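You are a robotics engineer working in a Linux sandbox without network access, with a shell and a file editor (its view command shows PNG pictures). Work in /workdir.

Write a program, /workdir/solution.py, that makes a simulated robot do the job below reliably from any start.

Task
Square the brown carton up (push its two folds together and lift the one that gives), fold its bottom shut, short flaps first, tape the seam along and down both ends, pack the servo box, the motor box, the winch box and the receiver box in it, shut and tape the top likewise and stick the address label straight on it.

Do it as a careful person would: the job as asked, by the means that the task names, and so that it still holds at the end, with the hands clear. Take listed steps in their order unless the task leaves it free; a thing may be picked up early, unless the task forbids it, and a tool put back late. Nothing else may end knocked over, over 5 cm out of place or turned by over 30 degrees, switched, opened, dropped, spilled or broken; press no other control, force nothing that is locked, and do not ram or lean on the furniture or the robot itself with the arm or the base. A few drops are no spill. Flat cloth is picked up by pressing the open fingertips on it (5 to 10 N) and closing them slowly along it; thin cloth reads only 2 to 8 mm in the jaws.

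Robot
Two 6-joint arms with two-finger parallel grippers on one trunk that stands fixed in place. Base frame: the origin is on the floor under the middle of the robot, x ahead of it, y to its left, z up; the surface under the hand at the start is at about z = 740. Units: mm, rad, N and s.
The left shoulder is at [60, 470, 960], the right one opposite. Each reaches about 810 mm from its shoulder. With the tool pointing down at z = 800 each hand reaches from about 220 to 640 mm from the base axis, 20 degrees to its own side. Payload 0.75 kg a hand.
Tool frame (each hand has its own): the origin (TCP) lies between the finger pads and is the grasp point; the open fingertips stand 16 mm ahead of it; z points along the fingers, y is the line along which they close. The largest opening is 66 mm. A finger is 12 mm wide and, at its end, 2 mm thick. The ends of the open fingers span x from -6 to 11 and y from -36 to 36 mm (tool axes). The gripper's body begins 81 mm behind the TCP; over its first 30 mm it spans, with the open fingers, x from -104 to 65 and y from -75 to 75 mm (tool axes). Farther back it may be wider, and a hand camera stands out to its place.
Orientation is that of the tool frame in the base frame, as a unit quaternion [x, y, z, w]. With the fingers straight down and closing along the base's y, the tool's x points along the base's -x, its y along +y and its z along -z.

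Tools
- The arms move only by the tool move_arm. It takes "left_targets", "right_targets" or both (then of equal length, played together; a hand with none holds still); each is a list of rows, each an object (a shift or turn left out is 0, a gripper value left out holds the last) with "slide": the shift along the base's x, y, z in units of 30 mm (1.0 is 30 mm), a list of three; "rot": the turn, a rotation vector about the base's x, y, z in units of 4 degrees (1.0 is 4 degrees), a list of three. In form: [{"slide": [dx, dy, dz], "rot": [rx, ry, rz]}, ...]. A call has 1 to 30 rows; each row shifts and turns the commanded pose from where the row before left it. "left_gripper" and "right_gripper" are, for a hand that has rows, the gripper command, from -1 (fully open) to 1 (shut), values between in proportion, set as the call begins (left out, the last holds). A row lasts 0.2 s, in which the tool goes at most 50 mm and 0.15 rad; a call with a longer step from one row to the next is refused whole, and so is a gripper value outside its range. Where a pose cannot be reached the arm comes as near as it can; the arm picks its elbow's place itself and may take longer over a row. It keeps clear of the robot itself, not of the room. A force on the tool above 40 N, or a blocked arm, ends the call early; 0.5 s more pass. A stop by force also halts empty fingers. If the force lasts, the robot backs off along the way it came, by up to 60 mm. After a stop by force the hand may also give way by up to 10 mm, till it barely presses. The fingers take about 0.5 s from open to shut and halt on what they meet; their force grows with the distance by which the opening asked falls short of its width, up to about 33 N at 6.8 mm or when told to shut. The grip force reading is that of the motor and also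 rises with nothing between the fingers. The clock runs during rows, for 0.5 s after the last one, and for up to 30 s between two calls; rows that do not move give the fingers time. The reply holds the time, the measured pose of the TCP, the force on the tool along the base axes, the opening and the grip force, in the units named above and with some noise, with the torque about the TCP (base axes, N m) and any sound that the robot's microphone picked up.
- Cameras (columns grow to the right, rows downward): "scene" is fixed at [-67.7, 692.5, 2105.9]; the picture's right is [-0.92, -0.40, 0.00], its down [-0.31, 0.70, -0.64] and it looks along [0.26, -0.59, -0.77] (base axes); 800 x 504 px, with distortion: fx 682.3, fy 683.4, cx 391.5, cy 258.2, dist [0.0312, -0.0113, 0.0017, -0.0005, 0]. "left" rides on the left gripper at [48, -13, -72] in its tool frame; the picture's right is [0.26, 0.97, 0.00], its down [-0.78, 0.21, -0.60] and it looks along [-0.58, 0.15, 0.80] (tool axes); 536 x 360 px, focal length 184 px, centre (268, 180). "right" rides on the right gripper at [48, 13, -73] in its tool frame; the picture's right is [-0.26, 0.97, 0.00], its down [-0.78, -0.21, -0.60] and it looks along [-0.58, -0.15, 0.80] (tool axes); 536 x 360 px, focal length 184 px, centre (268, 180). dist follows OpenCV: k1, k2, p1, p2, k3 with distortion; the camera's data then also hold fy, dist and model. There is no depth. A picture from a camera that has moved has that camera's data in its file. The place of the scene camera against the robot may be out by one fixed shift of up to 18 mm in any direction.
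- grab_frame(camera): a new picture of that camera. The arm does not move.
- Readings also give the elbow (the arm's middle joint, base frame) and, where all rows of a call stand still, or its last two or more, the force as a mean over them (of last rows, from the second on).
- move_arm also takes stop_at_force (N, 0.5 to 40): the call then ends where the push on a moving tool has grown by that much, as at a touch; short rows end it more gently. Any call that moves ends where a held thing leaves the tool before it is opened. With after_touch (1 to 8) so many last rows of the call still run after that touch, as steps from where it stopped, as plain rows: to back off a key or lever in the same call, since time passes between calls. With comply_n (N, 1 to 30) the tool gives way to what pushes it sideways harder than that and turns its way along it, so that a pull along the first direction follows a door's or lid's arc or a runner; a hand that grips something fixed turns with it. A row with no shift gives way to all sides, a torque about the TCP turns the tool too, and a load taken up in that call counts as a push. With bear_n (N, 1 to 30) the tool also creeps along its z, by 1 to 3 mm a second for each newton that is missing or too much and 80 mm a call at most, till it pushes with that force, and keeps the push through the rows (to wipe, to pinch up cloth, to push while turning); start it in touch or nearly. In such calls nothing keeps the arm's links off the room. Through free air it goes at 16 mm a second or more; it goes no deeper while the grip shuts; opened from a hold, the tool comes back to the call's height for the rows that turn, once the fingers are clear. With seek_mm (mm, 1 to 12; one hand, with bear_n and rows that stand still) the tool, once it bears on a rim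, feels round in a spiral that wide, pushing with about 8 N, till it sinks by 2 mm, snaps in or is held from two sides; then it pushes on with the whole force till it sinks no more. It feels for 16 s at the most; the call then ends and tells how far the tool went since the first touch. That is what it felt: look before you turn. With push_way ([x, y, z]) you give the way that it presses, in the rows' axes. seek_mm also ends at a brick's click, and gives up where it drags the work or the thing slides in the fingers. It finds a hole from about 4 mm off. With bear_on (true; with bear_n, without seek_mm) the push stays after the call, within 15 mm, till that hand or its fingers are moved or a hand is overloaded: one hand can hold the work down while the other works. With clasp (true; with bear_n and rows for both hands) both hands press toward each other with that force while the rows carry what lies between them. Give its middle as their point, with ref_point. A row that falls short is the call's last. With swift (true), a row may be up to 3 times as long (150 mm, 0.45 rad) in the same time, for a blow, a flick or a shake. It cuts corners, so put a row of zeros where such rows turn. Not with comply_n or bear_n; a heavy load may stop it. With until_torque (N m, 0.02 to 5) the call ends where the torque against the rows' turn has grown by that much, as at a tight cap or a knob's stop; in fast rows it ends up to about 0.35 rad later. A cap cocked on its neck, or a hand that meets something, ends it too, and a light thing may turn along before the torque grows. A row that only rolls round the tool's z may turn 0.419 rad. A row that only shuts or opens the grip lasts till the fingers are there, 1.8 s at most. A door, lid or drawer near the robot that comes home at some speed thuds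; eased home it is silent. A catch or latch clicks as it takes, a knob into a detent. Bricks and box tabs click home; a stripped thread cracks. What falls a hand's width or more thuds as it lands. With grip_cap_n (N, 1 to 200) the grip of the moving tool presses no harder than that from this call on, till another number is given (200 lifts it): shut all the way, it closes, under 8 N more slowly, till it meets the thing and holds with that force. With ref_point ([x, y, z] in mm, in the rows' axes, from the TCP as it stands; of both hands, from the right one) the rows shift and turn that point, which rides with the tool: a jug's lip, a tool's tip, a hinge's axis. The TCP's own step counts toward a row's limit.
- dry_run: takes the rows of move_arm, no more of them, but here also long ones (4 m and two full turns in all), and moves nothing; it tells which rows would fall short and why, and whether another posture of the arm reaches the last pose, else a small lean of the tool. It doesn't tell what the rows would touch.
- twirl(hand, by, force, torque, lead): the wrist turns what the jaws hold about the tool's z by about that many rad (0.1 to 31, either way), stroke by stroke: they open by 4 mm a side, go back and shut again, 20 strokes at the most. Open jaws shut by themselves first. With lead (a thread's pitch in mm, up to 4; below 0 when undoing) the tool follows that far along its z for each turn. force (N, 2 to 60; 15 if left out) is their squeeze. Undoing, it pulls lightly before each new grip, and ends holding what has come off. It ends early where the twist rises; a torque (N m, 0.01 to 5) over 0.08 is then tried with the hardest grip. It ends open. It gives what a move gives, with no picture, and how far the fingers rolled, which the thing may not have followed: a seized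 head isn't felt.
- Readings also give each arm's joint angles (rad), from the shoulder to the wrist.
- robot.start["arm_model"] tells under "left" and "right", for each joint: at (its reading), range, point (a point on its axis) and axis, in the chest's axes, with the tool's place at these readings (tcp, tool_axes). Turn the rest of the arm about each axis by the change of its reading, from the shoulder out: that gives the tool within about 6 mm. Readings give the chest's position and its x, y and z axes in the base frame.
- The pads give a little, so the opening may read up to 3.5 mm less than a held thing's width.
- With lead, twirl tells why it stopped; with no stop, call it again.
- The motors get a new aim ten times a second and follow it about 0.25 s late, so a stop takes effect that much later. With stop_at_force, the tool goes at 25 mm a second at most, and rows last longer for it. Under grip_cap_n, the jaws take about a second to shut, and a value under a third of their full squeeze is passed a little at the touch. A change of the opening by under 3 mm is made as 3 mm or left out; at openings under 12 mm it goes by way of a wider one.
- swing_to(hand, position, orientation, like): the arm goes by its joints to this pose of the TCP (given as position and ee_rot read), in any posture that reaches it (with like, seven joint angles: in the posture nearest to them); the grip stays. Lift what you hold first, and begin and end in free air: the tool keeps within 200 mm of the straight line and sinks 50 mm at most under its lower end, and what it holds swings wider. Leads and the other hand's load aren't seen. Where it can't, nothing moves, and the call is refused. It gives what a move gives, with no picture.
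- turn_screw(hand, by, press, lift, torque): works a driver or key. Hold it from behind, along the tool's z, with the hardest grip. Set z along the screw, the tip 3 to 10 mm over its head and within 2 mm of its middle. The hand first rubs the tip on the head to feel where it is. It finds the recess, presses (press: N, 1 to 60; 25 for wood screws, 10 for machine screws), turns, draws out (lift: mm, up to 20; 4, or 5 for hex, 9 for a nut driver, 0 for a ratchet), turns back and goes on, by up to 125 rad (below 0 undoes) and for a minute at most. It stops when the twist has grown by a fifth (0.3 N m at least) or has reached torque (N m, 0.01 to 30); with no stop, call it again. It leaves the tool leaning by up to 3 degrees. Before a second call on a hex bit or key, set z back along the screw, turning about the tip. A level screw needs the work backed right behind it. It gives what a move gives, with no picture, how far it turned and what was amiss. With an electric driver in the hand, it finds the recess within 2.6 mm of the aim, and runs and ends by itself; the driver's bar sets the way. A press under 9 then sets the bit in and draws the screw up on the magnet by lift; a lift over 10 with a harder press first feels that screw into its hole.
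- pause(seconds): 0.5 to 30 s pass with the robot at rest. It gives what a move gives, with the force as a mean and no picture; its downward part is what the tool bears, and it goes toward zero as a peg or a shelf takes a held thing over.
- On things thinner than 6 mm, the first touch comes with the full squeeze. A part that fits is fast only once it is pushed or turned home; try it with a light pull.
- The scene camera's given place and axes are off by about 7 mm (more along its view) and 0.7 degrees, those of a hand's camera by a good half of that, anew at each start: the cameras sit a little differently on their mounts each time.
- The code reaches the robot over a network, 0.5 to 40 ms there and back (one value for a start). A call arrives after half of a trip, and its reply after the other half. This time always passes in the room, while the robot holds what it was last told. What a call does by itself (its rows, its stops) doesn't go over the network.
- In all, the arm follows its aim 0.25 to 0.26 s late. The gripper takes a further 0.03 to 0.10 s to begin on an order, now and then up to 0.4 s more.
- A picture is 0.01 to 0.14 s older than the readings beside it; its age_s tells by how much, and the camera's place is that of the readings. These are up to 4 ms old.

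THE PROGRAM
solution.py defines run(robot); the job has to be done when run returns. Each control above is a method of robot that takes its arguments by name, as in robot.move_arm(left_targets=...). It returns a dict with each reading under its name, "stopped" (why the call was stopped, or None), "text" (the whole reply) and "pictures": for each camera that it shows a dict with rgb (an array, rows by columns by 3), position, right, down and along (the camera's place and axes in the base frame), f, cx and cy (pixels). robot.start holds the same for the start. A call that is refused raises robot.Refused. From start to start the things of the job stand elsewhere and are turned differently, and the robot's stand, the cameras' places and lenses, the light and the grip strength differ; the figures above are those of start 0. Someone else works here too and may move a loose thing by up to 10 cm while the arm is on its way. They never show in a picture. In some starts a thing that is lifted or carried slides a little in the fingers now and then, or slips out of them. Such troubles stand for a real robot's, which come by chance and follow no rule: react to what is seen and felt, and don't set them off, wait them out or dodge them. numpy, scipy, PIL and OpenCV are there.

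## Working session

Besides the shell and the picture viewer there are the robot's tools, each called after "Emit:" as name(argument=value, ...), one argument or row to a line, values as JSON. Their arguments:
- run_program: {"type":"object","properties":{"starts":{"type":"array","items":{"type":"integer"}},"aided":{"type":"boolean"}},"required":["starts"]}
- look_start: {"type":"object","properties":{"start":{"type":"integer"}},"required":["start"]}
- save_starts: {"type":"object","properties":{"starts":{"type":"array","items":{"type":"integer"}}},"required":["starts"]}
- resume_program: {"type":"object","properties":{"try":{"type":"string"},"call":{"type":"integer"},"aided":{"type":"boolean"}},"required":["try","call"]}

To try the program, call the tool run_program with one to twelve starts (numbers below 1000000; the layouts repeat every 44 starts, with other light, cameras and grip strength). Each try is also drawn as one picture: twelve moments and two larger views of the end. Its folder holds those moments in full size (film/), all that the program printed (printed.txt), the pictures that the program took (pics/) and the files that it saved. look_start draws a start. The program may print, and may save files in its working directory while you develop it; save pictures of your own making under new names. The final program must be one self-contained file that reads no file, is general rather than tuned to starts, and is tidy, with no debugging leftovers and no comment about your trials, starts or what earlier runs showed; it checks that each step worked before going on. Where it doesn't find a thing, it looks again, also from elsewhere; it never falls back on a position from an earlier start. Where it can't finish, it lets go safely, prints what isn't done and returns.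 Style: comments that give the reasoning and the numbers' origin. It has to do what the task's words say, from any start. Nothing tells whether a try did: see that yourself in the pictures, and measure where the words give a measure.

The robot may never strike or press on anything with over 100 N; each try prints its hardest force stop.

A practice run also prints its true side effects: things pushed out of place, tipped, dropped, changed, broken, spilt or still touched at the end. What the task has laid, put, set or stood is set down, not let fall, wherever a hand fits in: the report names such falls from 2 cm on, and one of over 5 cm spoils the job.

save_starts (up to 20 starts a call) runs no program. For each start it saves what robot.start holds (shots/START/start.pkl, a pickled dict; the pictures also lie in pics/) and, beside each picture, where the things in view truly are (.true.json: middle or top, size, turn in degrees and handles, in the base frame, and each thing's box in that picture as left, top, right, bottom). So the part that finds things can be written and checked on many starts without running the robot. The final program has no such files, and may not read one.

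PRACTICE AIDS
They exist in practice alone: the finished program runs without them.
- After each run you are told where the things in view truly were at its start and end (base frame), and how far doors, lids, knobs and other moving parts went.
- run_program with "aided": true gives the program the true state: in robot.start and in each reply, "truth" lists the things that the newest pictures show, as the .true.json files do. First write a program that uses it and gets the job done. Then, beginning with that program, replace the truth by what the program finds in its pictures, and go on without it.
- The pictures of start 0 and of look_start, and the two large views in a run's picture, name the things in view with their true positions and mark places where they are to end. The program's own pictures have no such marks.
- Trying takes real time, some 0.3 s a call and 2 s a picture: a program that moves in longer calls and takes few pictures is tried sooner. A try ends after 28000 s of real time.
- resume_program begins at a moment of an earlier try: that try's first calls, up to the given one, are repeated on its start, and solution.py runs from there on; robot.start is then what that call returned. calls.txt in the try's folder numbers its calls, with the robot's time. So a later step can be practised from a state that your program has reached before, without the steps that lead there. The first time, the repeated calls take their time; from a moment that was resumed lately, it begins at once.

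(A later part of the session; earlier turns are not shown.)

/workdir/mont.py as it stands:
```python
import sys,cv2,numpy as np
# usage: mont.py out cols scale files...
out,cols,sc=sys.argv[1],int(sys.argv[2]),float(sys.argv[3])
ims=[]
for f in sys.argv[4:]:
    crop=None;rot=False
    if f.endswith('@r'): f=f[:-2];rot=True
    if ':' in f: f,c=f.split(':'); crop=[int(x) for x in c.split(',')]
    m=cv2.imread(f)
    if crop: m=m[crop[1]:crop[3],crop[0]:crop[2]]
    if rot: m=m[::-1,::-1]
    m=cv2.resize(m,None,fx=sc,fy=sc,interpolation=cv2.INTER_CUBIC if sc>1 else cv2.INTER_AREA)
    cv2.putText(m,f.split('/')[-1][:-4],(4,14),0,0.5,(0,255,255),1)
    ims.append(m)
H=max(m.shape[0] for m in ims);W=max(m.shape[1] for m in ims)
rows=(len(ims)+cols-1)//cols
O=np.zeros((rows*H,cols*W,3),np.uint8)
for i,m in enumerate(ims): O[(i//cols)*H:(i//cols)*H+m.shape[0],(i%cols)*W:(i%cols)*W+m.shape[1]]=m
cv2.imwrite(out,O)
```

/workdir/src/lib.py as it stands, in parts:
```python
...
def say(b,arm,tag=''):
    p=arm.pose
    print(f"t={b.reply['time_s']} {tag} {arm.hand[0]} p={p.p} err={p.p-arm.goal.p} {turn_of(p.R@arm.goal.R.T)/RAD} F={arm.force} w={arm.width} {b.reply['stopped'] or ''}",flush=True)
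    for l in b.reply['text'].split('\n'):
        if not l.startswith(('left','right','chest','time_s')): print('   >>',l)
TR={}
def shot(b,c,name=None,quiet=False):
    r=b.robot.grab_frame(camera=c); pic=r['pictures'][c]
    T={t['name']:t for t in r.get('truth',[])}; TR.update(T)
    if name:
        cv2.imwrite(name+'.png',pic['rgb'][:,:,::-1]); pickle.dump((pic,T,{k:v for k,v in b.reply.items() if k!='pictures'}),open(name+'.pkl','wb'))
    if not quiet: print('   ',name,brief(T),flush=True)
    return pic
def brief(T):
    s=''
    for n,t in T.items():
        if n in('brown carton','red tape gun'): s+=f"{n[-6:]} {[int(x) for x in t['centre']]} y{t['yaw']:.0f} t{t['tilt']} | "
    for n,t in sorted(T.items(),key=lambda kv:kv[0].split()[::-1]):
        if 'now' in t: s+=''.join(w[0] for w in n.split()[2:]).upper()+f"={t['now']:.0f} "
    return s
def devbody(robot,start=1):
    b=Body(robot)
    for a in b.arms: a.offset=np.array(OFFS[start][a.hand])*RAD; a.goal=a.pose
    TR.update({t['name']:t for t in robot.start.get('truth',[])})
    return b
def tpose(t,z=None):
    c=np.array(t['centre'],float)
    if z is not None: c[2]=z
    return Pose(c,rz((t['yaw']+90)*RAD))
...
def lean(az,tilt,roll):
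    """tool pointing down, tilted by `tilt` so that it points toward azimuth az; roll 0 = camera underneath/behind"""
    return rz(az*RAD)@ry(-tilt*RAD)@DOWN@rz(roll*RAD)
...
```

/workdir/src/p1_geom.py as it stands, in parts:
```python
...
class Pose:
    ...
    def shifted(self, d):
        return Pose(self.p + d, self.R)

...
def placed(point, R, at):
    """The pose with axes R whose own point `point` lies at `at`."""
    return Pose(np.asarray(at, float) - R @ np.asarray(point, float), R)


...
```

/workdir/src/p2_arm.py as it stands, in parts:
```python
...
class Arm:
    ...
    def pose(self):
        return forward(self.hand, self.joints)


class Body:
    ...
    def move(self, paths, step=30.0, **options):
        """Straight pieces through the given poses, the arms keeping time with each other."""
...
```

```bash
cd /workdir; cat > solution.py <<'E'
import sys; sys.path.insert(0,'/workdir/src')
from lib import *
def run(robot):
    b=devbody(robot); L,Rt=b.left,b.right
    C=tpose(TR['brown carton'],740)
    RL=lean(-75,35,270); pl=lambda y,z: placed([2,0,16],RL,C([35,y,z]))
    RR=lean(90,30,90); print(RR)
    pr=lambda y,z: placed([2,-33,16],RR,C([-15,y,z]))
    b.move({L:[pl(135,150)],Rt:[pr(-305,120)]},grips={L:0})
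    b.go(L,pl(132,30),within=2); b.go(Rt,pr(-305,30),within=2)
    b.go(L,pl(130,3),within=2,step=10); b.go(Rt,pr(-303,2),within=2,step=10); say(b,L); say(b,Rt)
    shot(b,'right','a0')
    b.go(Rt,pr(-280,2),step=5); say(b,Rt); shot(b,'right','a1')
    for k,ths in enumerate([(8,15),(22,30),(40,50),(60,70),(80,90)]):
        b.go(Rt,*[pr(-120+10-170*np.cos(t*RAD)+5,max(2,170*np.sin(t*RAD)-25*min(1,t/20))) for t in ths],step=8); say(b,Rt); shot(b,'scene',f'b{k}')
    shot(b,'right','c0')
    b.go(Rt,Rt.goal.shifted([0,-40,40]),step=8); shot(b,'scene','d0')
    robot.pause(seconds=5); shot(b,'scene','d1')
E
```

```text
(no output)
```

Emit:
run_program(
  starts=[1],
  aided=true,
)

```text
start 1: the program ran to its end; ended at 30 s after 29 calls; force stops 1, the hardest at 40 N; side effects: post carton right is still touched; post carton left is still touched; picture: runs/009_start1/film.png
truly, at the start (base frame, mm): brown carton middle [395.0, -148.0, 742.0], turned -90.0 degrees; servo box middle [289.0, 159.0, 765.0], turned -96.0 degrees; brown carton inside top [350.0, -148.0, 828.0], turned -90.0 degrees; motor box middle [279.0, 59.0, 769.0], turned -96.0 degrees; winch box middle [382.0, 149.0, 767.0], turned -96.0 degrees; receiver box middle [372.0, 50.0, 761.0], turned -96.0 degrees; address label middle [519.0, 82.0, 815.0], turned -90.0 degrees; goods board middle [331.0, 104.0, 744.0], turned -96.0 degrees; brown carton back wall middle [395.0, -318.0, 752.0], turned to 178.0 degrees (shut 90.0, open 0.0); brown carton back bottom flap middle [301.0, -318.0, 752.0], turned to 0.0 degrees (shut 90.0, open 0.0); brown carton left wall middle [395.0, -113.0, 749.0], turned to 2.0 degrees (shut 90.0, open 0.0); brown carton front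 bottom flap middle [301.0, -148.0, 742.0], turned to 0.0 degrees (shut 90.0, open 0.0); brown carton left bottom flap middle [305.0, -113.0, 749.0], turned to 0.0 degrees (shut 90.0, open 0.0); brown carton right wall middle [395.0, -353.0, 745.0], turned to 2.0 degrees (shut 90.0, open 0.0); brown carton right bottom flap middle [305.0, -353.0, 745.0], turned to -0.0 degrees (shut 90.0, open 0.0); brown carton back top flap middle [489.0, -318.0, 752.0], turned to 0.0 degrees (shut 90.0, open 0.0)
truly, at the end (base frame, mm): brown carton middle [402.0, -122.0, 803.0], turned -90.0 degrees; servo box middle [289.0, 159.0, 765.0], turned -96.0 degrees; brown carton inside top [357.0, -77.0, 877.0], turned -90.0 degrees; motor box middle [279.0, 59.0, 769.0], turned -96.0 degrees; winch box middle [382.0, 149.0, 767.0], turned -96.0 degrees; receiver box middle [372.0, 50.0, 761.0], turned -96.0 degrees; address label middle [519.0, 82.0, 815.0], turned -90.0 degrees; brown carton right wall middle [401.0, -296.0, 911.0], turned to 2.1 degrees (shut 90.0, open 0.0); brown carton back wall middle [401.0, -263.0, 899.0], turned to 177.9 degrees (shut 90.0, open 0.0); brown carton left wall middle [402.0, -88.0, 791.0], turned to 2.1 degrees (shut 90.0, open 0.0); brown carton right top flap middle [491.0, -297.0, 911.0], turned to -0.0 degrees (shut 90.0, open 0.0); brown carton left top flap middle [492.0, -89.0, 791.0], turned to 0.0 degrees (shut 90.0, open 0.0); brown carton right bottom flap middle [311.0, -296.0, 911.0], turned to -0.0 degrees (shut 90.0, open 0.0); brown carton back top flap middle [495.0, -263.0, 899.0], turned to 0.0 degrees (shut 90.0, open 0.0); brown carton back bottom flap middle [307.0, -262.0, 899.0], turned to 0.0 degrees (shut 90.0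, open 0.0); brown carton front top flap middle [496.0, -122.0, 803.0], turned to 0.0 degrees (shut 90.0, open 0.0)
truly, parts that move: brown carton back wall turns from 90 (shut) to 0 (open) degrees: 178 at the start, 177.9 to 178 on the way, 177.9 at the end; brown carton back bottom flap turns from 90 (shut) to 0 (open) degrees: 0 at the start, 0 to 0 on the way, 0 at the end; brown carton left wall turns from 90 (shut) to 0 (open) degrees: 2 at the start, 2 to 2.1 on the way, 2.1 at the end; brown carton front bottom flap turns from 90 (shut) to 0 (open) degrees: 0 at the start, 0 to 0 on the way, 0 at the end; brown carton left bottom flap turns from 90 (shut) to 0 (open) degrees: 0 at the start, 0 to 0 on the way, 0 at the end; brown carton right wall turns from 90 (shut) to 0 (open) degrees: 2 at the start, 2 to 2.1 on the way, 2.1 at the end; brown carton right bottom flap turns from 90 (shut) to 0 (open) degrees: -0 at the start, -0 to -0 on the way, -0 at the end; brown carton back top flap turns from 90 (shut) to 0 (open) degrees: 0 at the start, 0 to 0 on the way, 0 at the end
[[-1.  -0.   0. ]
 [ 0.   0.9  0.5]
 [-0.   0.5 -0.9]]
t=11.4  l p=[430.4  -9.8 756.7] err=[ 0.8 -1.1  0.6] [-0.3 -0.1 -0. ] F=[-7.1  8.2  6.4] w=0.0 
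t=11.4  r p=[ 381.7 -431.2  771.1] err=[-0.3 -0.8 -1.2] [-0.1  0.1 -0. ] F=[ 1.5 -0.7 -5.8] w=65.9 
    a0 carton [395, -148, 742] y-90 t0 | pe gun [467, -516, 769] y4 t0 | BBF=0 RBF=-0 LTF=0 RTF=-0 BW=178 LW=2 RW=2 
t=13.0  r p=[ 375.2 -408.6  768.7] err=[-6.8 -1.2 -3.6] [-0.6  0.6  0. ] F=[ 8.1 -4.7 -7.2] w=65.9 
    a1 carton [396, -140, 742] y-90 t0 | BBF=0 RBF=-0 FTF=0 LTF=0 RTF=-0 BW=178 LW=2 RW=2 
t=14.5  r p=[ 383.8 -404.8  793.9] err=[ 1.8 -8.1 -1.7] [-0.5 -0.6 -0.7] F=[  5.8 -11.9  -7.9] w=65.9 
    b0 carton [401, -137, 749] y-90 t3 | BBF=0 RBF=-0 BTF=0 FTF=0 LTF=0 BW=178 LW=2 
t=16.3  r p=[ 378.8 -373.4  829.3] err=[-3.2  6.3 -1.1] [0.4 0.7 0.6] F=[ 0.1 -1.5 -7.6] w=65.9 
    b1 carton [399, -133, 767] y-92 t12 | BBF=0 RBF=-0 BTF=0 FTF=0 LTF=0 BW=178 LW=2 
t=18.4  r p=[ 380.7 -337.2  877.2] err=[-1.3  4.5  1.6] [-0.2  0.7  0.7] F=[ 0.5 -2.2 -6.7] w=65.9 
    b2 carton [398, -128, 787] y-92 t22 | BBF=0 RBF=-0 BTF=0 FTF=0 LTF=0 RTF=-0 BW=178 LW=2 RW=2 
t=20.6  r p=[ 388.4 -297.9  911.6] err=[ 6.4 -7.4  6.5] [-0.5 -1.4 -1.1] F=[ -0.9 -17.    3.7] w=65.9 
    b3 carton [399, -121, 803] y-92 t31 | BBF=0 RBF=-0 BTF=0 FTF=0 LTF=0 RTF=-0 BW=178 LW=2 RW=2 
t=22.1  r p=[ 401.  -294.7  921. ] err=[0. 0. 0.] [0. 0. 0.] F=[ 4.  -0.2  3. ] w=65.9 stopped in row 5 (right hand): the force on the tool passed its limit at 40 N (the readings are from after the stop); the commanded pose is now the measured one
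   >> stops so far: 1, the hardest at 40 N
   >> stopped in row 5 (right hand): the force on the tool passed its limit at 40 N (the readings are from after the stop); the commanded pose is now the measured one
    b4 carton [402, -120, 806] y-90 t32 | BBF=0 RBF=-0 BTF=0 FTF=0 LTF=0 RTF=-0 BW=178 LW=2 RW=2 
    c0 carton [402, -121, 805] y-90 t32 | BBF=0 RBF=-0 BTF=0 FTF=0 LTF=0 RTF=-0 BW=178 LW=2 RW=2 
    d0 carton [402, -122, 803] y-90 t31 | BBF=0 BTF=0 FTF=0 LTF=0 RTF=-0 BW=178 LW=2 RW=2 
    d1 carton [402, -122, 803] y-90 t31 | BBF=0 BTF=0 FTF=0 LTF=0 RTF=-0 BW=178 LW=2 RW=2
```

```bash
cd /workdir; R=runs/009_start1; python3 mont.py v/a.png 3 1 $R/a0.png $R/a1.png $R/c0.png $R/b{0,2,4}.png:200,130,736,490
```

```text
(no output)
```

View /workdir/v/a.png

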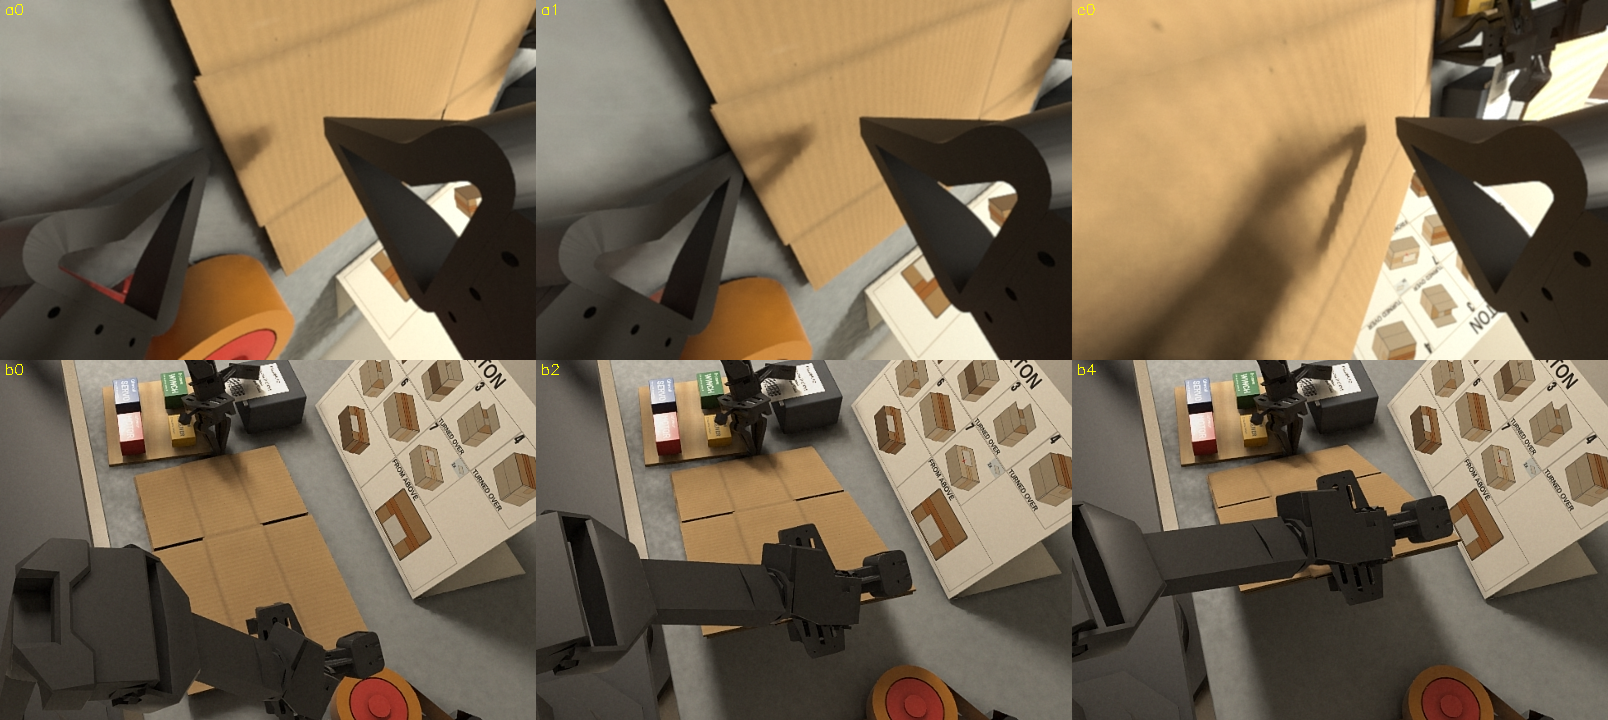

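```bash
cd /workdir; cat >> src/lib.py <<'E'
def tell(b,tag='',arms=None):
    T={t['name']:t for t in b.reply.get('truth',[])}; TR.update(T)
    s=' '.join(f"{a.hand[0]}:err={a.pose.p-a.goal.p} F={a.force.round(0).astype(int)}" for a in (arms or b.arms))
    w=[t['now'] for n,t in T.items() if n.endswith(('left wall','right wall'))]
    print(tag,s,'|',brief({k:v for k,v in T.items() if 'wall' not in k}),'W',w[:1],(b.reply['stopped'] or '')[:70],flush=True)
E
cat > solution.py <<'E'
import sys; sys.path.insert(0,'/workdir/src')
from lib import *
def run(robot):
    b=devbody(robot); L,Rt=b.left,b.right
    C=tpose(TR['brown carton'],740)
    RL=lean(-75,35,270); pl=lambda y,z: placed([2,0,16],RL,C([30,y,z]))
    RR=lean(90,10,90)
    pr=lambda y,z: placed([2,0,16],RR,C([15,y,z]))
    b.move({L:[pl(135,150)],Rt:[pr(-305,120)]},grips={L:0,Rt:0})
    b.go(L,pl(128,30),within=2); b.go(Rt,pr(-303,30),within=2)
    b.go(L,pl(125,1),within=2,step=10); b.go(Rt,pr(-301,2),within=2,step=10)
    shot(b,'scene','a0')
    for y in (-288,-280,-272,-265,-258):
        b.go(Rt,pr(y,2),step=4,press=[Rt]); tell(b,f'y{y}')
    shot(b,'scene','a1'); shot(b,'right','a2')
    for z in (10,20,30,40,55):
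        b.go(Rt,pr(-260+z*z/340,z),step=4,press=[Rt]); tell(b,f'z{z}')
    shot(b,'scene','a3')
E
```

```text
(no output)
```

Emit:
run_program(
  starts=[1],
  aided=true,
)

```text
start 1: the program ran to its end; ended at 26 s after 30 calls; force stops 0; side effects: post carton is still touched; post carton back is still touched; post carton left is still touched; post board is still touched; picture: runs/010_start1/film.png
truly, at the start (base frame, mm): brown carton middle [395.0, -148.0, 742.0], turned -90.0 degrees; servo box middle [289.0, 159.0, 765.0], turned -96.0 degrees; brown carton inside top [350.0, -148.0, 828.0], turned -90.0 degrees; motor box middle [279.0, 59.0, 769.0], turned -96.0 degrees; winch box middle [382.0, 149.0, 767.0], turned -96.0 degrees; receiver box middle [372.0, 50.0, 761.0], turned -96.0 degrees; address label middle [519.0, 82.0, 815.0], turned -90.0 degrees; goods board middle [331.0, 104.0, 744.0], turned -96.0 degrees; brown carton back wall middle [395.0, -318.0, 752.0], turned to 178.0 degrees (shut 90.0, open 0.0); brown carton back bottom flap middle [301.0, -318.0, 752.0], turned to 0.0 degrees (shut 90.0, open 0.0); brown carton left wall middle [395.0, -113.0, 749.0], turned to 2.0 degrees (shut 90.0, open 0.0); brown carton front bottom flap middle [301.0, -148.0, 742.0], turned to 0.0 degrees (shut 90.0, open 0.0); brown carton left bottom flap middle [305.0, -113.0, 749.0], turned to 0.0 degrees (shut 90.0, open 0.0); brown carton right wall middle [395.0, -353.0, 745.0], turned to 2.0 degrees (shut 90.0, open 0.0); brown carton right bottom flap middle [305.0, -353.0, 745.0], turned to -0.0 degrees (shut 90.0, open 0.0); brown carton back top flap middle [489.0, -318.0, 752.0], turned to 0.0 degrees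 (shut 90.0, open 0.0)
truly, at the end (base frame, mm): brown carton middle [395.0, -135.0, 742.0], turned -90.0 degrees; servo box middle [288.0, 160.0, 765.0], turned -95.0 degrees; brown carton inside top [350.0, -136.0, 829.0], turned -90.0 degrees; motor box middle [279.0, 61.0, 769.0], turned -95.0 degrees; winch box middle [381.0, 152.0, 767.0], turned -95.0 degrees; receiver box middle [371.0, 54.0, 761.0], turned -95.0 degrees; address label middle [519.0, 82.0, 815.0], turned -90.0 degrees; brown carton right wall middle [395.0, -336.0, 772.0], turned to 20.9 degrees (shut 90.0, open 0.0); brown carton left wall middle [395.0, -94.0, 776.0], turned to 20.9 degrees (shut 90.0, open 0.0); brown carton left top flap middle [485.0, -94.0, 776.0], turned to -0.0 degrees (shut 90.0, open 0.0); brown carton back wall middle [395.0, -294.0, 806.0], turned to 159.1 degrees (shut 90.0, open 0.0); red tape gun middle [467.0, -516.0, 769.0], turned 4.0 degrees; brown carton right bottom flap middle [305.0, -336.0, 772.0], turned to 0.0 degrees (shut 90.0, open 0.0); goods board middle [330.0, 106.0, 744.0], turned -95.0 degrees; brown carton back top flap middle [489.0, -294.0, 806.0], turned to 0.0 degrees (shut 90.0, open 0.0); brown carton front top flap middle [489.0, -135.0, 742.0], turned to 0.4 degrees (shut 90.0, open 0.0)
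truly, parts that move: brown carton back wall turns from 90 (shut) to 0 (open) degrees: 178 at the start, 159.1 to 178 on the way, 159.1 at the end; brown carton back bottom flap turns from 90 (shut) to 0 (open) degrees: 0 at the start, 0 to 0 on the way, 0 at the end; brown carton left wall turns from 90 (shut) to 0 (open) degrees: 2 at the start, 2 to 20.9 on the way, 20.9 at the end; brown carton front bottom flap turns from 90 (shut) to 0 (open) degrees: 0 at the start, 0 to 0 on the way, 0 at the end; brown carton left bottom flap turns from 90 (shut) to 0 (open) degrees: 0 at the start, 0 to 0 on the way, 0 at the end; brown carton right wall turns from 90 (shut) to 0 (open) degrees: 2 at the start, 2 to 20.9 on the way, 20.9 at the end; brown carton right bottom flap turns from 90 (shut) to 0 (open) degrees: -0 at the start, -0 to -0 on the way, 0 at the end; brown carton back top flap turns from 90 (shut) to 0 (open) degrees: 0 at the start, 0 to 0 on the way, 0 at the end
    a0 carton [395, -148, 742] y-90 t0 | pe gun [467, -516, 769] y4 t0 | RBF=-0 BTF=0 FTF=0 LTF=0 BW=178 LW=2 RW=2 
y-288 l:err=[ 0.4 -0.5  2.4] F=[ 10 -12   6] r:err=[ 2.9 -3.1 -0.9] F=[ 8 -3 -6] | carton [394, -145, 742] y-90 t0 | pe gun [467, -516, 769] y4 t0 | RBF=-0 BTF=0 FTF=0 LTF=0  W [2.0] 
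y-280 l:err=[-0.2  1.1  1.9] F=[ 8 -7  8] r:err=[-3.8 -9.2 -1.6] F=[  7 -11  -3] | carton [392, -143, 742] y-90 t0 | pe gun [467, -516, 769] y4 t0 | RBF=-0 BTF=0 FTF=0 LTF=0  W [2.0] 
y-272 l:err=[0.5 3.2 2.8] F=[ 4  0 12] r:err=[  2.9 -14.8   0. ] F=[ -5 -14   3] | carton [394, -141, 742] y-90 t0 | pe gun [467, -516, 769] y4 t0 | RBF=-0 BTF=0 FTF=0 LTF=0  W [2.0] 
y-265 l:err=[0.5 4.9 1.9] F=[ 4  2 14] r:err=[  2.  -19.7  -1.6] F=[ -8 -20   4] | carton [394, -139, 742] y-90 t0 | pe gun [467, -516, 769] y4 t0 | RBF=-0 BTF=0 FTF=0 LTF=0  W [2.0] 
y-258 l:err=[1.7 6.3 2.5] F=[ 2  6 16] r:err=[  4.  -24.2  -0.9] F=[ -1 -25  -2] | carton [396, -137, 742] y-89 t0 | pe gun [467, -516, 769] y4 t0 | RBF=0 BTF=0 FTF=0 LTF=0  W [2.0] 
    a1 carton [396, -137, 742] y-89 t0 | pe gun [467, -516, 769] y4 t0 | RBF=0 BTF=0 FTF=0 LTF=0 BW=178 LW=2 RW=2 
    a2 carton [396, -137, 742] y-89 t0 | pe gun [467, -516, 769] y4 t0 | RBF=0 BTF=0 FTF=0 LTF=0 BW=178 LW=2 RW=2 
z10 l:err=[1.2 6.8 1.9] F=[ 3  4 15] r:err=[ -5.3 -21.2  -2.5] F=[  6 -19  -8] | carton [393, -136, 744] y-91 t1 | pe gun [467, -516, 769] y4 t0 | RBF=0 BTF=0 FTF=0 LTF=-0  W [2.0] 
z20 l:err=[2.1 7.6 1.9] F=[ 4  4 15] r:err=[  2.5 -21.7   0.6] F=[  1 -21  -6] | carton [395, -136, 748] y-90 t3 | pe gun [467, -516, 769] y4 t0 | RBF=0 BTF=0 FTF=0 LTF=-0  W [2.0] 
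z30 l:err=[2.4 7.1 3.2] F=[ 3  5 16] r:err=[ -1.2 -21.5  -1.2] F=[  1 -22  -7] | carton [394, -135, 750] y-90 t4 | pe gun [467, -516, 769] y4 t0 | RBF=0 BTF=0 FTF=0 LTF=-0  W [2.0] 
z40 l:err=[2.4 7.1 3.2] F=[ 2  6 14] r:err=[  0.3 -19.6  -0.7] F=[ -2 -19  -5] | carton [394, -135, 742] y-90 t0 | pe gun [467, -516, 769] y4 t0 | RBF=0 BTF=0 FTF=0 LTF=-0  W [15.0] 
z55 l:err=[1.9 7.6 2.5] F=[ 2  5 15] r:err=[  2.1 -18.9   1.6] F=[ -3 -17  -4] | carton [395, -135, 742] y-90 t0 | pe gun [467, -516, 769] y4 t0 | RBF=0 BTF=0 FTF=0 LTF=-0  W [20.9] 
    a3 carton [395, -135, 742] y-90 t0 | pe gun [467, -516, 769] y4 t0 | RBF=0 BTF=0 FTF=0 LTF=-0 BW=159 LW=21 RW=21
```

```bash
cd /workdir; ls; ls src runs; cat solution.py
```

```text
cal1.py
cal2.py
mont.py
pics
runs
shots
solution.py
src
start0
tab.py
tab2.py
v
runs:
002_start18
003_start18
004_start18
005_start18
006_start1
006_start5
007_start1
008_start1
009_start1
010_start1

src:
__pycache__
base0.py
dev.py
kin.py
lib.py
p1_geom.py
p2_arm.py
p3_room.py
vis0.py
import sys; sys.path.insert(0,'/workdir/src')
from lib import *
def run(robot):
    b=devbody(robot); L,Rt=b.left,b.right
    C=tpose(TR['brown carton'],740)
    RL=lean(-75,35,270); pl=lambda y,z: placed([2,0,16],RL,C([30,y,z]))
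    RR=lean(90,10,90)
    pr=lambda y,z: placed([2,0,16],RR,C([15,y,z]))
    b.move({L:[pl(135,150)],Rt:[pr(-305,120)]},grips={L:0,Rt:0})
    b.go(L,pl(128,30),within=2); b.go(Rt,pr(-303,30),within=2)
    b.go(L,pl(125,1),within=2,step=10); b.go(Rt,pr(-301,2),within=2,step=10)
    shot(b,'scene','a0')
    for y in (-288,-280,-272,-265,-258):
        b.go(Rt,pr(y,2),step=4,press=[Rt]); tell(b,f'y{y}')
    shot(b,'scene','a1'); shot(b,'right','a2')
    for z in (10,20,30,40,55):
        b.go(Rt,pr(-260+z*z/340,z),step=4,press=[Rt]); tell(b,f'z{z}')
    shot(b,'scene','a3')
```

```bash
cd /workdir; cat src/p1_geom.py; cat src/p2_arm.py
```

```text
import numpy as np
import cv2
from scipy.spatial.transform import Rotation as Rot

# ---------------------------------------------------------------- geometry

TABLE = 740.0
X, Y, Z = np.eye(3)
RAD = np.pi / 180


def vec(*a):
    return np.array(a, float)


def unit(v):
    v = np.asarray(v, float)
    return v / np.linalg.norm(v)


def rx(a):
    c, s = np.cos(a), np.sin(a)
    return np.array([[1, 0, 0], [0, c, -s], [0, s, c]])


def ry(a):
    c, s = np.cos(a), np.sin(a)
    return np.array([[c, 0, s], [0, 1, 0], [-s, 0, c]])


def rz(a):
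    c, s = np.cos(a), np.sin(a)
    return np.array([[c, -s, 0], [s, c, 0], [0, 0, 1]])


def turn(w):
    return cv2.Rodrigues(np.asarray(w, float))[0]


def turn_of(R):
    return Rot.from_matrix(R).as_rotvec()


def frame(z, x=None, y=None):
    """Axes with z as given and x (or y) as near as can be to the hint."""
    z = unit(z)
    if x is not None:
        x = unit(x - z * np.dot(x, z))
        return np.column_stack([x, np.cross(z, x), z])
    y = unit(y - z * np.dot(y, z))
    return np.column_stack([np.cross(y, z), y, z])


class Pose:
    """A rigid placement: pose @ pose composes, pose(points) carries points over."""

    def __init__(self, p=(0, 0, 0), R=None):
        self.p = np.array(p, float)
        self.R = np.eye(3) if R is None else np.array(R, float)

    def __call__(self, points):
        return np.asarray(points, float) @ self.R.T + self.p

    def __matmul__(self, other):
        return Pose(self(other.p), self.R @ other.R)

    def inv(self):
        return Pose(-self.R.T @ self.p, self.R.T)

    def local(self, points):
        return (np.asarray(points, float) - self.p) @ self.R

    def shifted(self, d):
        return Pose(self.p + d, self.R)

    def toward(self, other, t):
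        return Pose(self.p + t * (other.p - self.p), turn(t * turn_of(other.R @ self.R.T)) @ self.R)

    def gap(self, other):
        return np.linalg.norm(other.p - self.p), np.linalg.norm(turn_of(other.R @ self.R.T))

    @property
    def yaw(self):
        return np.arctan2(self.R[1, 0], self.R[0, 0])


def placed(point, R, at):
    """The pose with axes R whose own point `point` lies at `at`."""
    return Pose(np.asarray(at, float) - R @ np.asarray(point, float), R)


DOWN = frame(-Z, x=-X)

# ---------------------------------------------------------------- the arms' kinematics

SIDE = {'left': 1, 'right': -1}
# Links and joint ranges as in robot.start["arm_model"], without its fixed third joint.
UPPER, FORE, HAND = vec(60, 0, 300), 300.0, 200.0
Q_LOW = vec(-3.054, -1.815, 0.035, -3.054, -1.832, -3.054)
Q_HIGH = vec(3.054, 1.221, 3.106, 3.054, 2.199, 3.054)


def shoulder(hand):
    return vec(60, 470 * SIDE[hand], 960)


def chain(hand, q):
    """Tool pose, elbow and wrist for six joint angles; the left arm mirrors the right."""
    m = -SIDE[hand]
    R = rz(m * q[0]) @ ry(q[1])
    elbow = shoulder(hand) + R @ UPPER
    R = R @ ry(q[2])
    wrist = elbow + R[:, 2] * FORE
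    R = R @ rz(m * q[3]) @ ry(q[4]) @ rz(m * q[5])
    return Pose(wrist + R[:, 2] * HAND, R), elbow, wrist


def forward(hand, q):
    return chain(hand, q)[0]


def inverse(hand, pose):
    """Both wrist postures for a tool pose, and by how many mm the arm is short of full stretch."""
    m = -SIDE[hand]
    d = pose.p - pose.R[:, 2] * HAND - shoulder(hand)
    upper, r = np.linalg.norm(UPPER), np.linalg.norm(d)
    bend = np.arccos(np.clip((r * r - upper ** 2 - FORE ** 2) / (2 * upper * FORE), -1, 1))
    crank = np.arctan2(UPPER[0], UPPER[2])
    yaw = np.arctan2(d[1], d[0])
    q2 = (np.arctan2(np.hypot(d[0], d[1]), d[2]) - crank
          - np.arctan2(FORE * np.sin(bend), upper + FORE * np.cos(bend)))
    M = (rz(yaw) @ ry(q2 + bend + crank)).T @ pose.R
    postures = [vec(m * yaw, q2, bend + crank, m * np.arctan2(s * M[1, 2], s * M[0, 2]),
                    s * np.arccos(np.clip(M[2, 2], -1, 1)), m * np.arctan2(s * M[2, 1], -s * M[2, 0]))
                for s in (1, -1)]
    return postures, upper + FORE - r


def follow(hand, pose, near):
    """The posture for a pose that lies next to `near`, with the rolls unwrapped."""
    postures = [near + (q - near + np.pi) % (2 * np.pi) - np.pi for q in inverse(hand, pose)[0]]
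    return min(postures, key=lambda q: np.abs(q - near).sum())


def joint_room(q):
    return min((q - Q_LOW).min(), (Q_HIGH - q).min())

# ---------------------------------------------------------------- moving

class Trouble(Exception):
    """A step cannot be done or did not work."""


# Friction lets each joint trail its aim by about this much. The aim is led by the same amount in
# the way the joint moves; a little too small a lead converges, too large a one would hunt.
LEAD = vec(0.2, 1.0, 0.75, 0.12, 0.38, 0.15) * RAD
OPEN = 66.0


class Arm:
    def __init__(self, hand):
        self.hand = hand
        self.offset = np.zeros(6)      # true joint angle minus its reading
        self.mount = Pose()            # the camera in the tool frame
        self.lag = np.zeros(6)         # aim minus reading
        self.goal = None               # the true pose last asked for
        self.asked = OPEN              # the opening last asked for

    def read(self, reply):
        h = self.hand
        shown = Pose(reply[h + '_position'], Rot.from_quat(reply[h + '_ee_rot']).as_matrix())
        self.shown = shown
        self.q = np.array(reply[h + '_joint angles'])[[0, 1, 3, 4, 5, 6]]
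        self.width = reply[h + '_gripper_width']
        self.force = np.array(reply[h + '_wrist_force'])

    @property
    def joints(self):
        return self.q + self.offset

    @property
    def pose(self):
        return forward(self.hand, self.joints)


class Body:
    """Both arms, commanded in true poses."""

    def __init__(self, robot):
        self.robot = robot
        self.left, self.right = self.arms = Arm('left'), Arm('right')
        self.take(robot.start)
        for arm in self.arms:
            arm.goal = arm.pose

    def take(self, reply):
        self.reply = reply
        for arm in self.arms:
            arm.read(reply)

    def other(self, arm):
        return self.right if arm is self.left else self.left

    def play(self, tracks, press=(), grips=None, rest=0, lead=True, **options):
        """Runs one pose a row for each arm in `tracks`; tells why it stopped, or None.

        An arm in `press` is meant to be held back by something, so its lag is taken as real. For
        a free arm any lag beyond the friction is a drift or a load, and is made up for.
        """
        count = max(len(t) for t in tracks.values())
        for first in range(0, count, 30 - rest):
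            call, aims = dict(options), {}
            for arm, track in tracks.items():
                q, lag = arm.q, arm.lag
                before = forward(arm.hand, q + lag)
                rows = []
                for k in range(first, min(first + 30 - rest, count)):
                    arm.goal = track[min(k, len(track) - 1)]
                    step = follow(arm.hand, arm.goal, q + arm.offset) - arm.offset - q
                    q = q + step
                    lag = np.clip(lag + 8 * step, -LEAD, LEAD) if lead else np.zeros(6)
                    aim = forward(arm.hand, q + lag)
                    slide, rot = aim.p - before.p, turn_of(aim.R @ before.R.T)
                    # A row may go 50 mm and 0.15 rad; what is left over goes into the next one.
                    part = min(1, 49 / (np.linalg.norm(slide) + 1e-9), 0.147 / (np.linalg.norm(rot) + 1e-9))
                    before = before.toward(aim, part)
                    rows.append({'slide': (part * slide / 30).tolist(), 'rot': (part * rot / (4 * RAD)).tolist()})
                aims[arm] = follow(arm.hand, before, q)
                call[arm.hand + '_targets'] = rows + [{'slide': [0, 0, 0]}] * rest
            for arm, width in (grips or {}).items():
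                arm.asked = width
                call[arm.hand + '_gripper'] = float(np.clip(1 - 2 * width / OPEN, -1, 1))
            self.take(self.robot.move_arm(**call))
            stopped = self.reply['stopped']
            for arm, aim in aims.items():
                lag = aim - arm.q
                arm.lag = np.zeros(6) if stopped else lag if arm in press else np.clip(lag, -LEAD, LEAD)
                if stopped:
                    arm.goal = arm.pose
            if stopped:
                return stopped
        return None

    def move(self, paths, step=30.0, **options):
        """Straight pieces through the given poses, the arms keeping time with each other."""
        tracks = {arm: [] for arm in paths}
        at = {arm: arm.goal if arm in options.get('press', ()) else arm.pose for arm in paths}
        for k in range(max(len(p) for p in paths.values())):
            to = {arm: path[min(k, len(path) - 1)] for arm, path in paths.items()}
            gaps = [at[arm].gap(to[arm]) for arm in paths]
            n = int(np.ceil(max(1, *[max(d / step, a / min(0.12, step / 150)) for d, a in gaps])))
            for arm in paths:
                tracks[arm] += [at[arm].toward(to[arm], (i + 1) / n) for i in range(n)]
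            at = to
        return self.play(tracks, **options)

    def go(self, arm, *path, within=None, **options):
        """Moves one arm; with `within` it then corrects till it is that near (mm)."""
        stopped = self.move({arm: path}, **options)
        for _ in range(4 if within else 0):
            d, a = arm.pose.gap(path[-1])
            if stopped or (d < within and a < within / 150):
                break
            stopped = self.move({arm: [path[-1]]})
        return stopped

    def grip(self, arm, width, **options):
        arm.asked = width
        call = {arm.hand + '_targets': [{'slide': [0, 0, 0]}] * 3,
                arm.hand + '_gripper': float(np.clip(1 - 2 * width / OPEN, -1, 1))}
        self.take(self.robot.move_arm(**call, **options))
        return arm.width

    def swing(self, arm, joints):
        """Goes by the joints to a true posture."""
        q = joints - arm.offset
        pose = forward(arm.hand, q)
        self.take(self.robot.swing_to(hand=arm.hand, position=pose.p.tolist(),
                                      orientation=Rot.from_matrix(pose.R).as_quat().tolist(),
                                      like=np.insert(q, 2, 0).tolist()))
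        arm.goal = forward(arm.hand, joints)
        arm.lag = np.clip(q - arm.q, -LEAD, LEAD)
```

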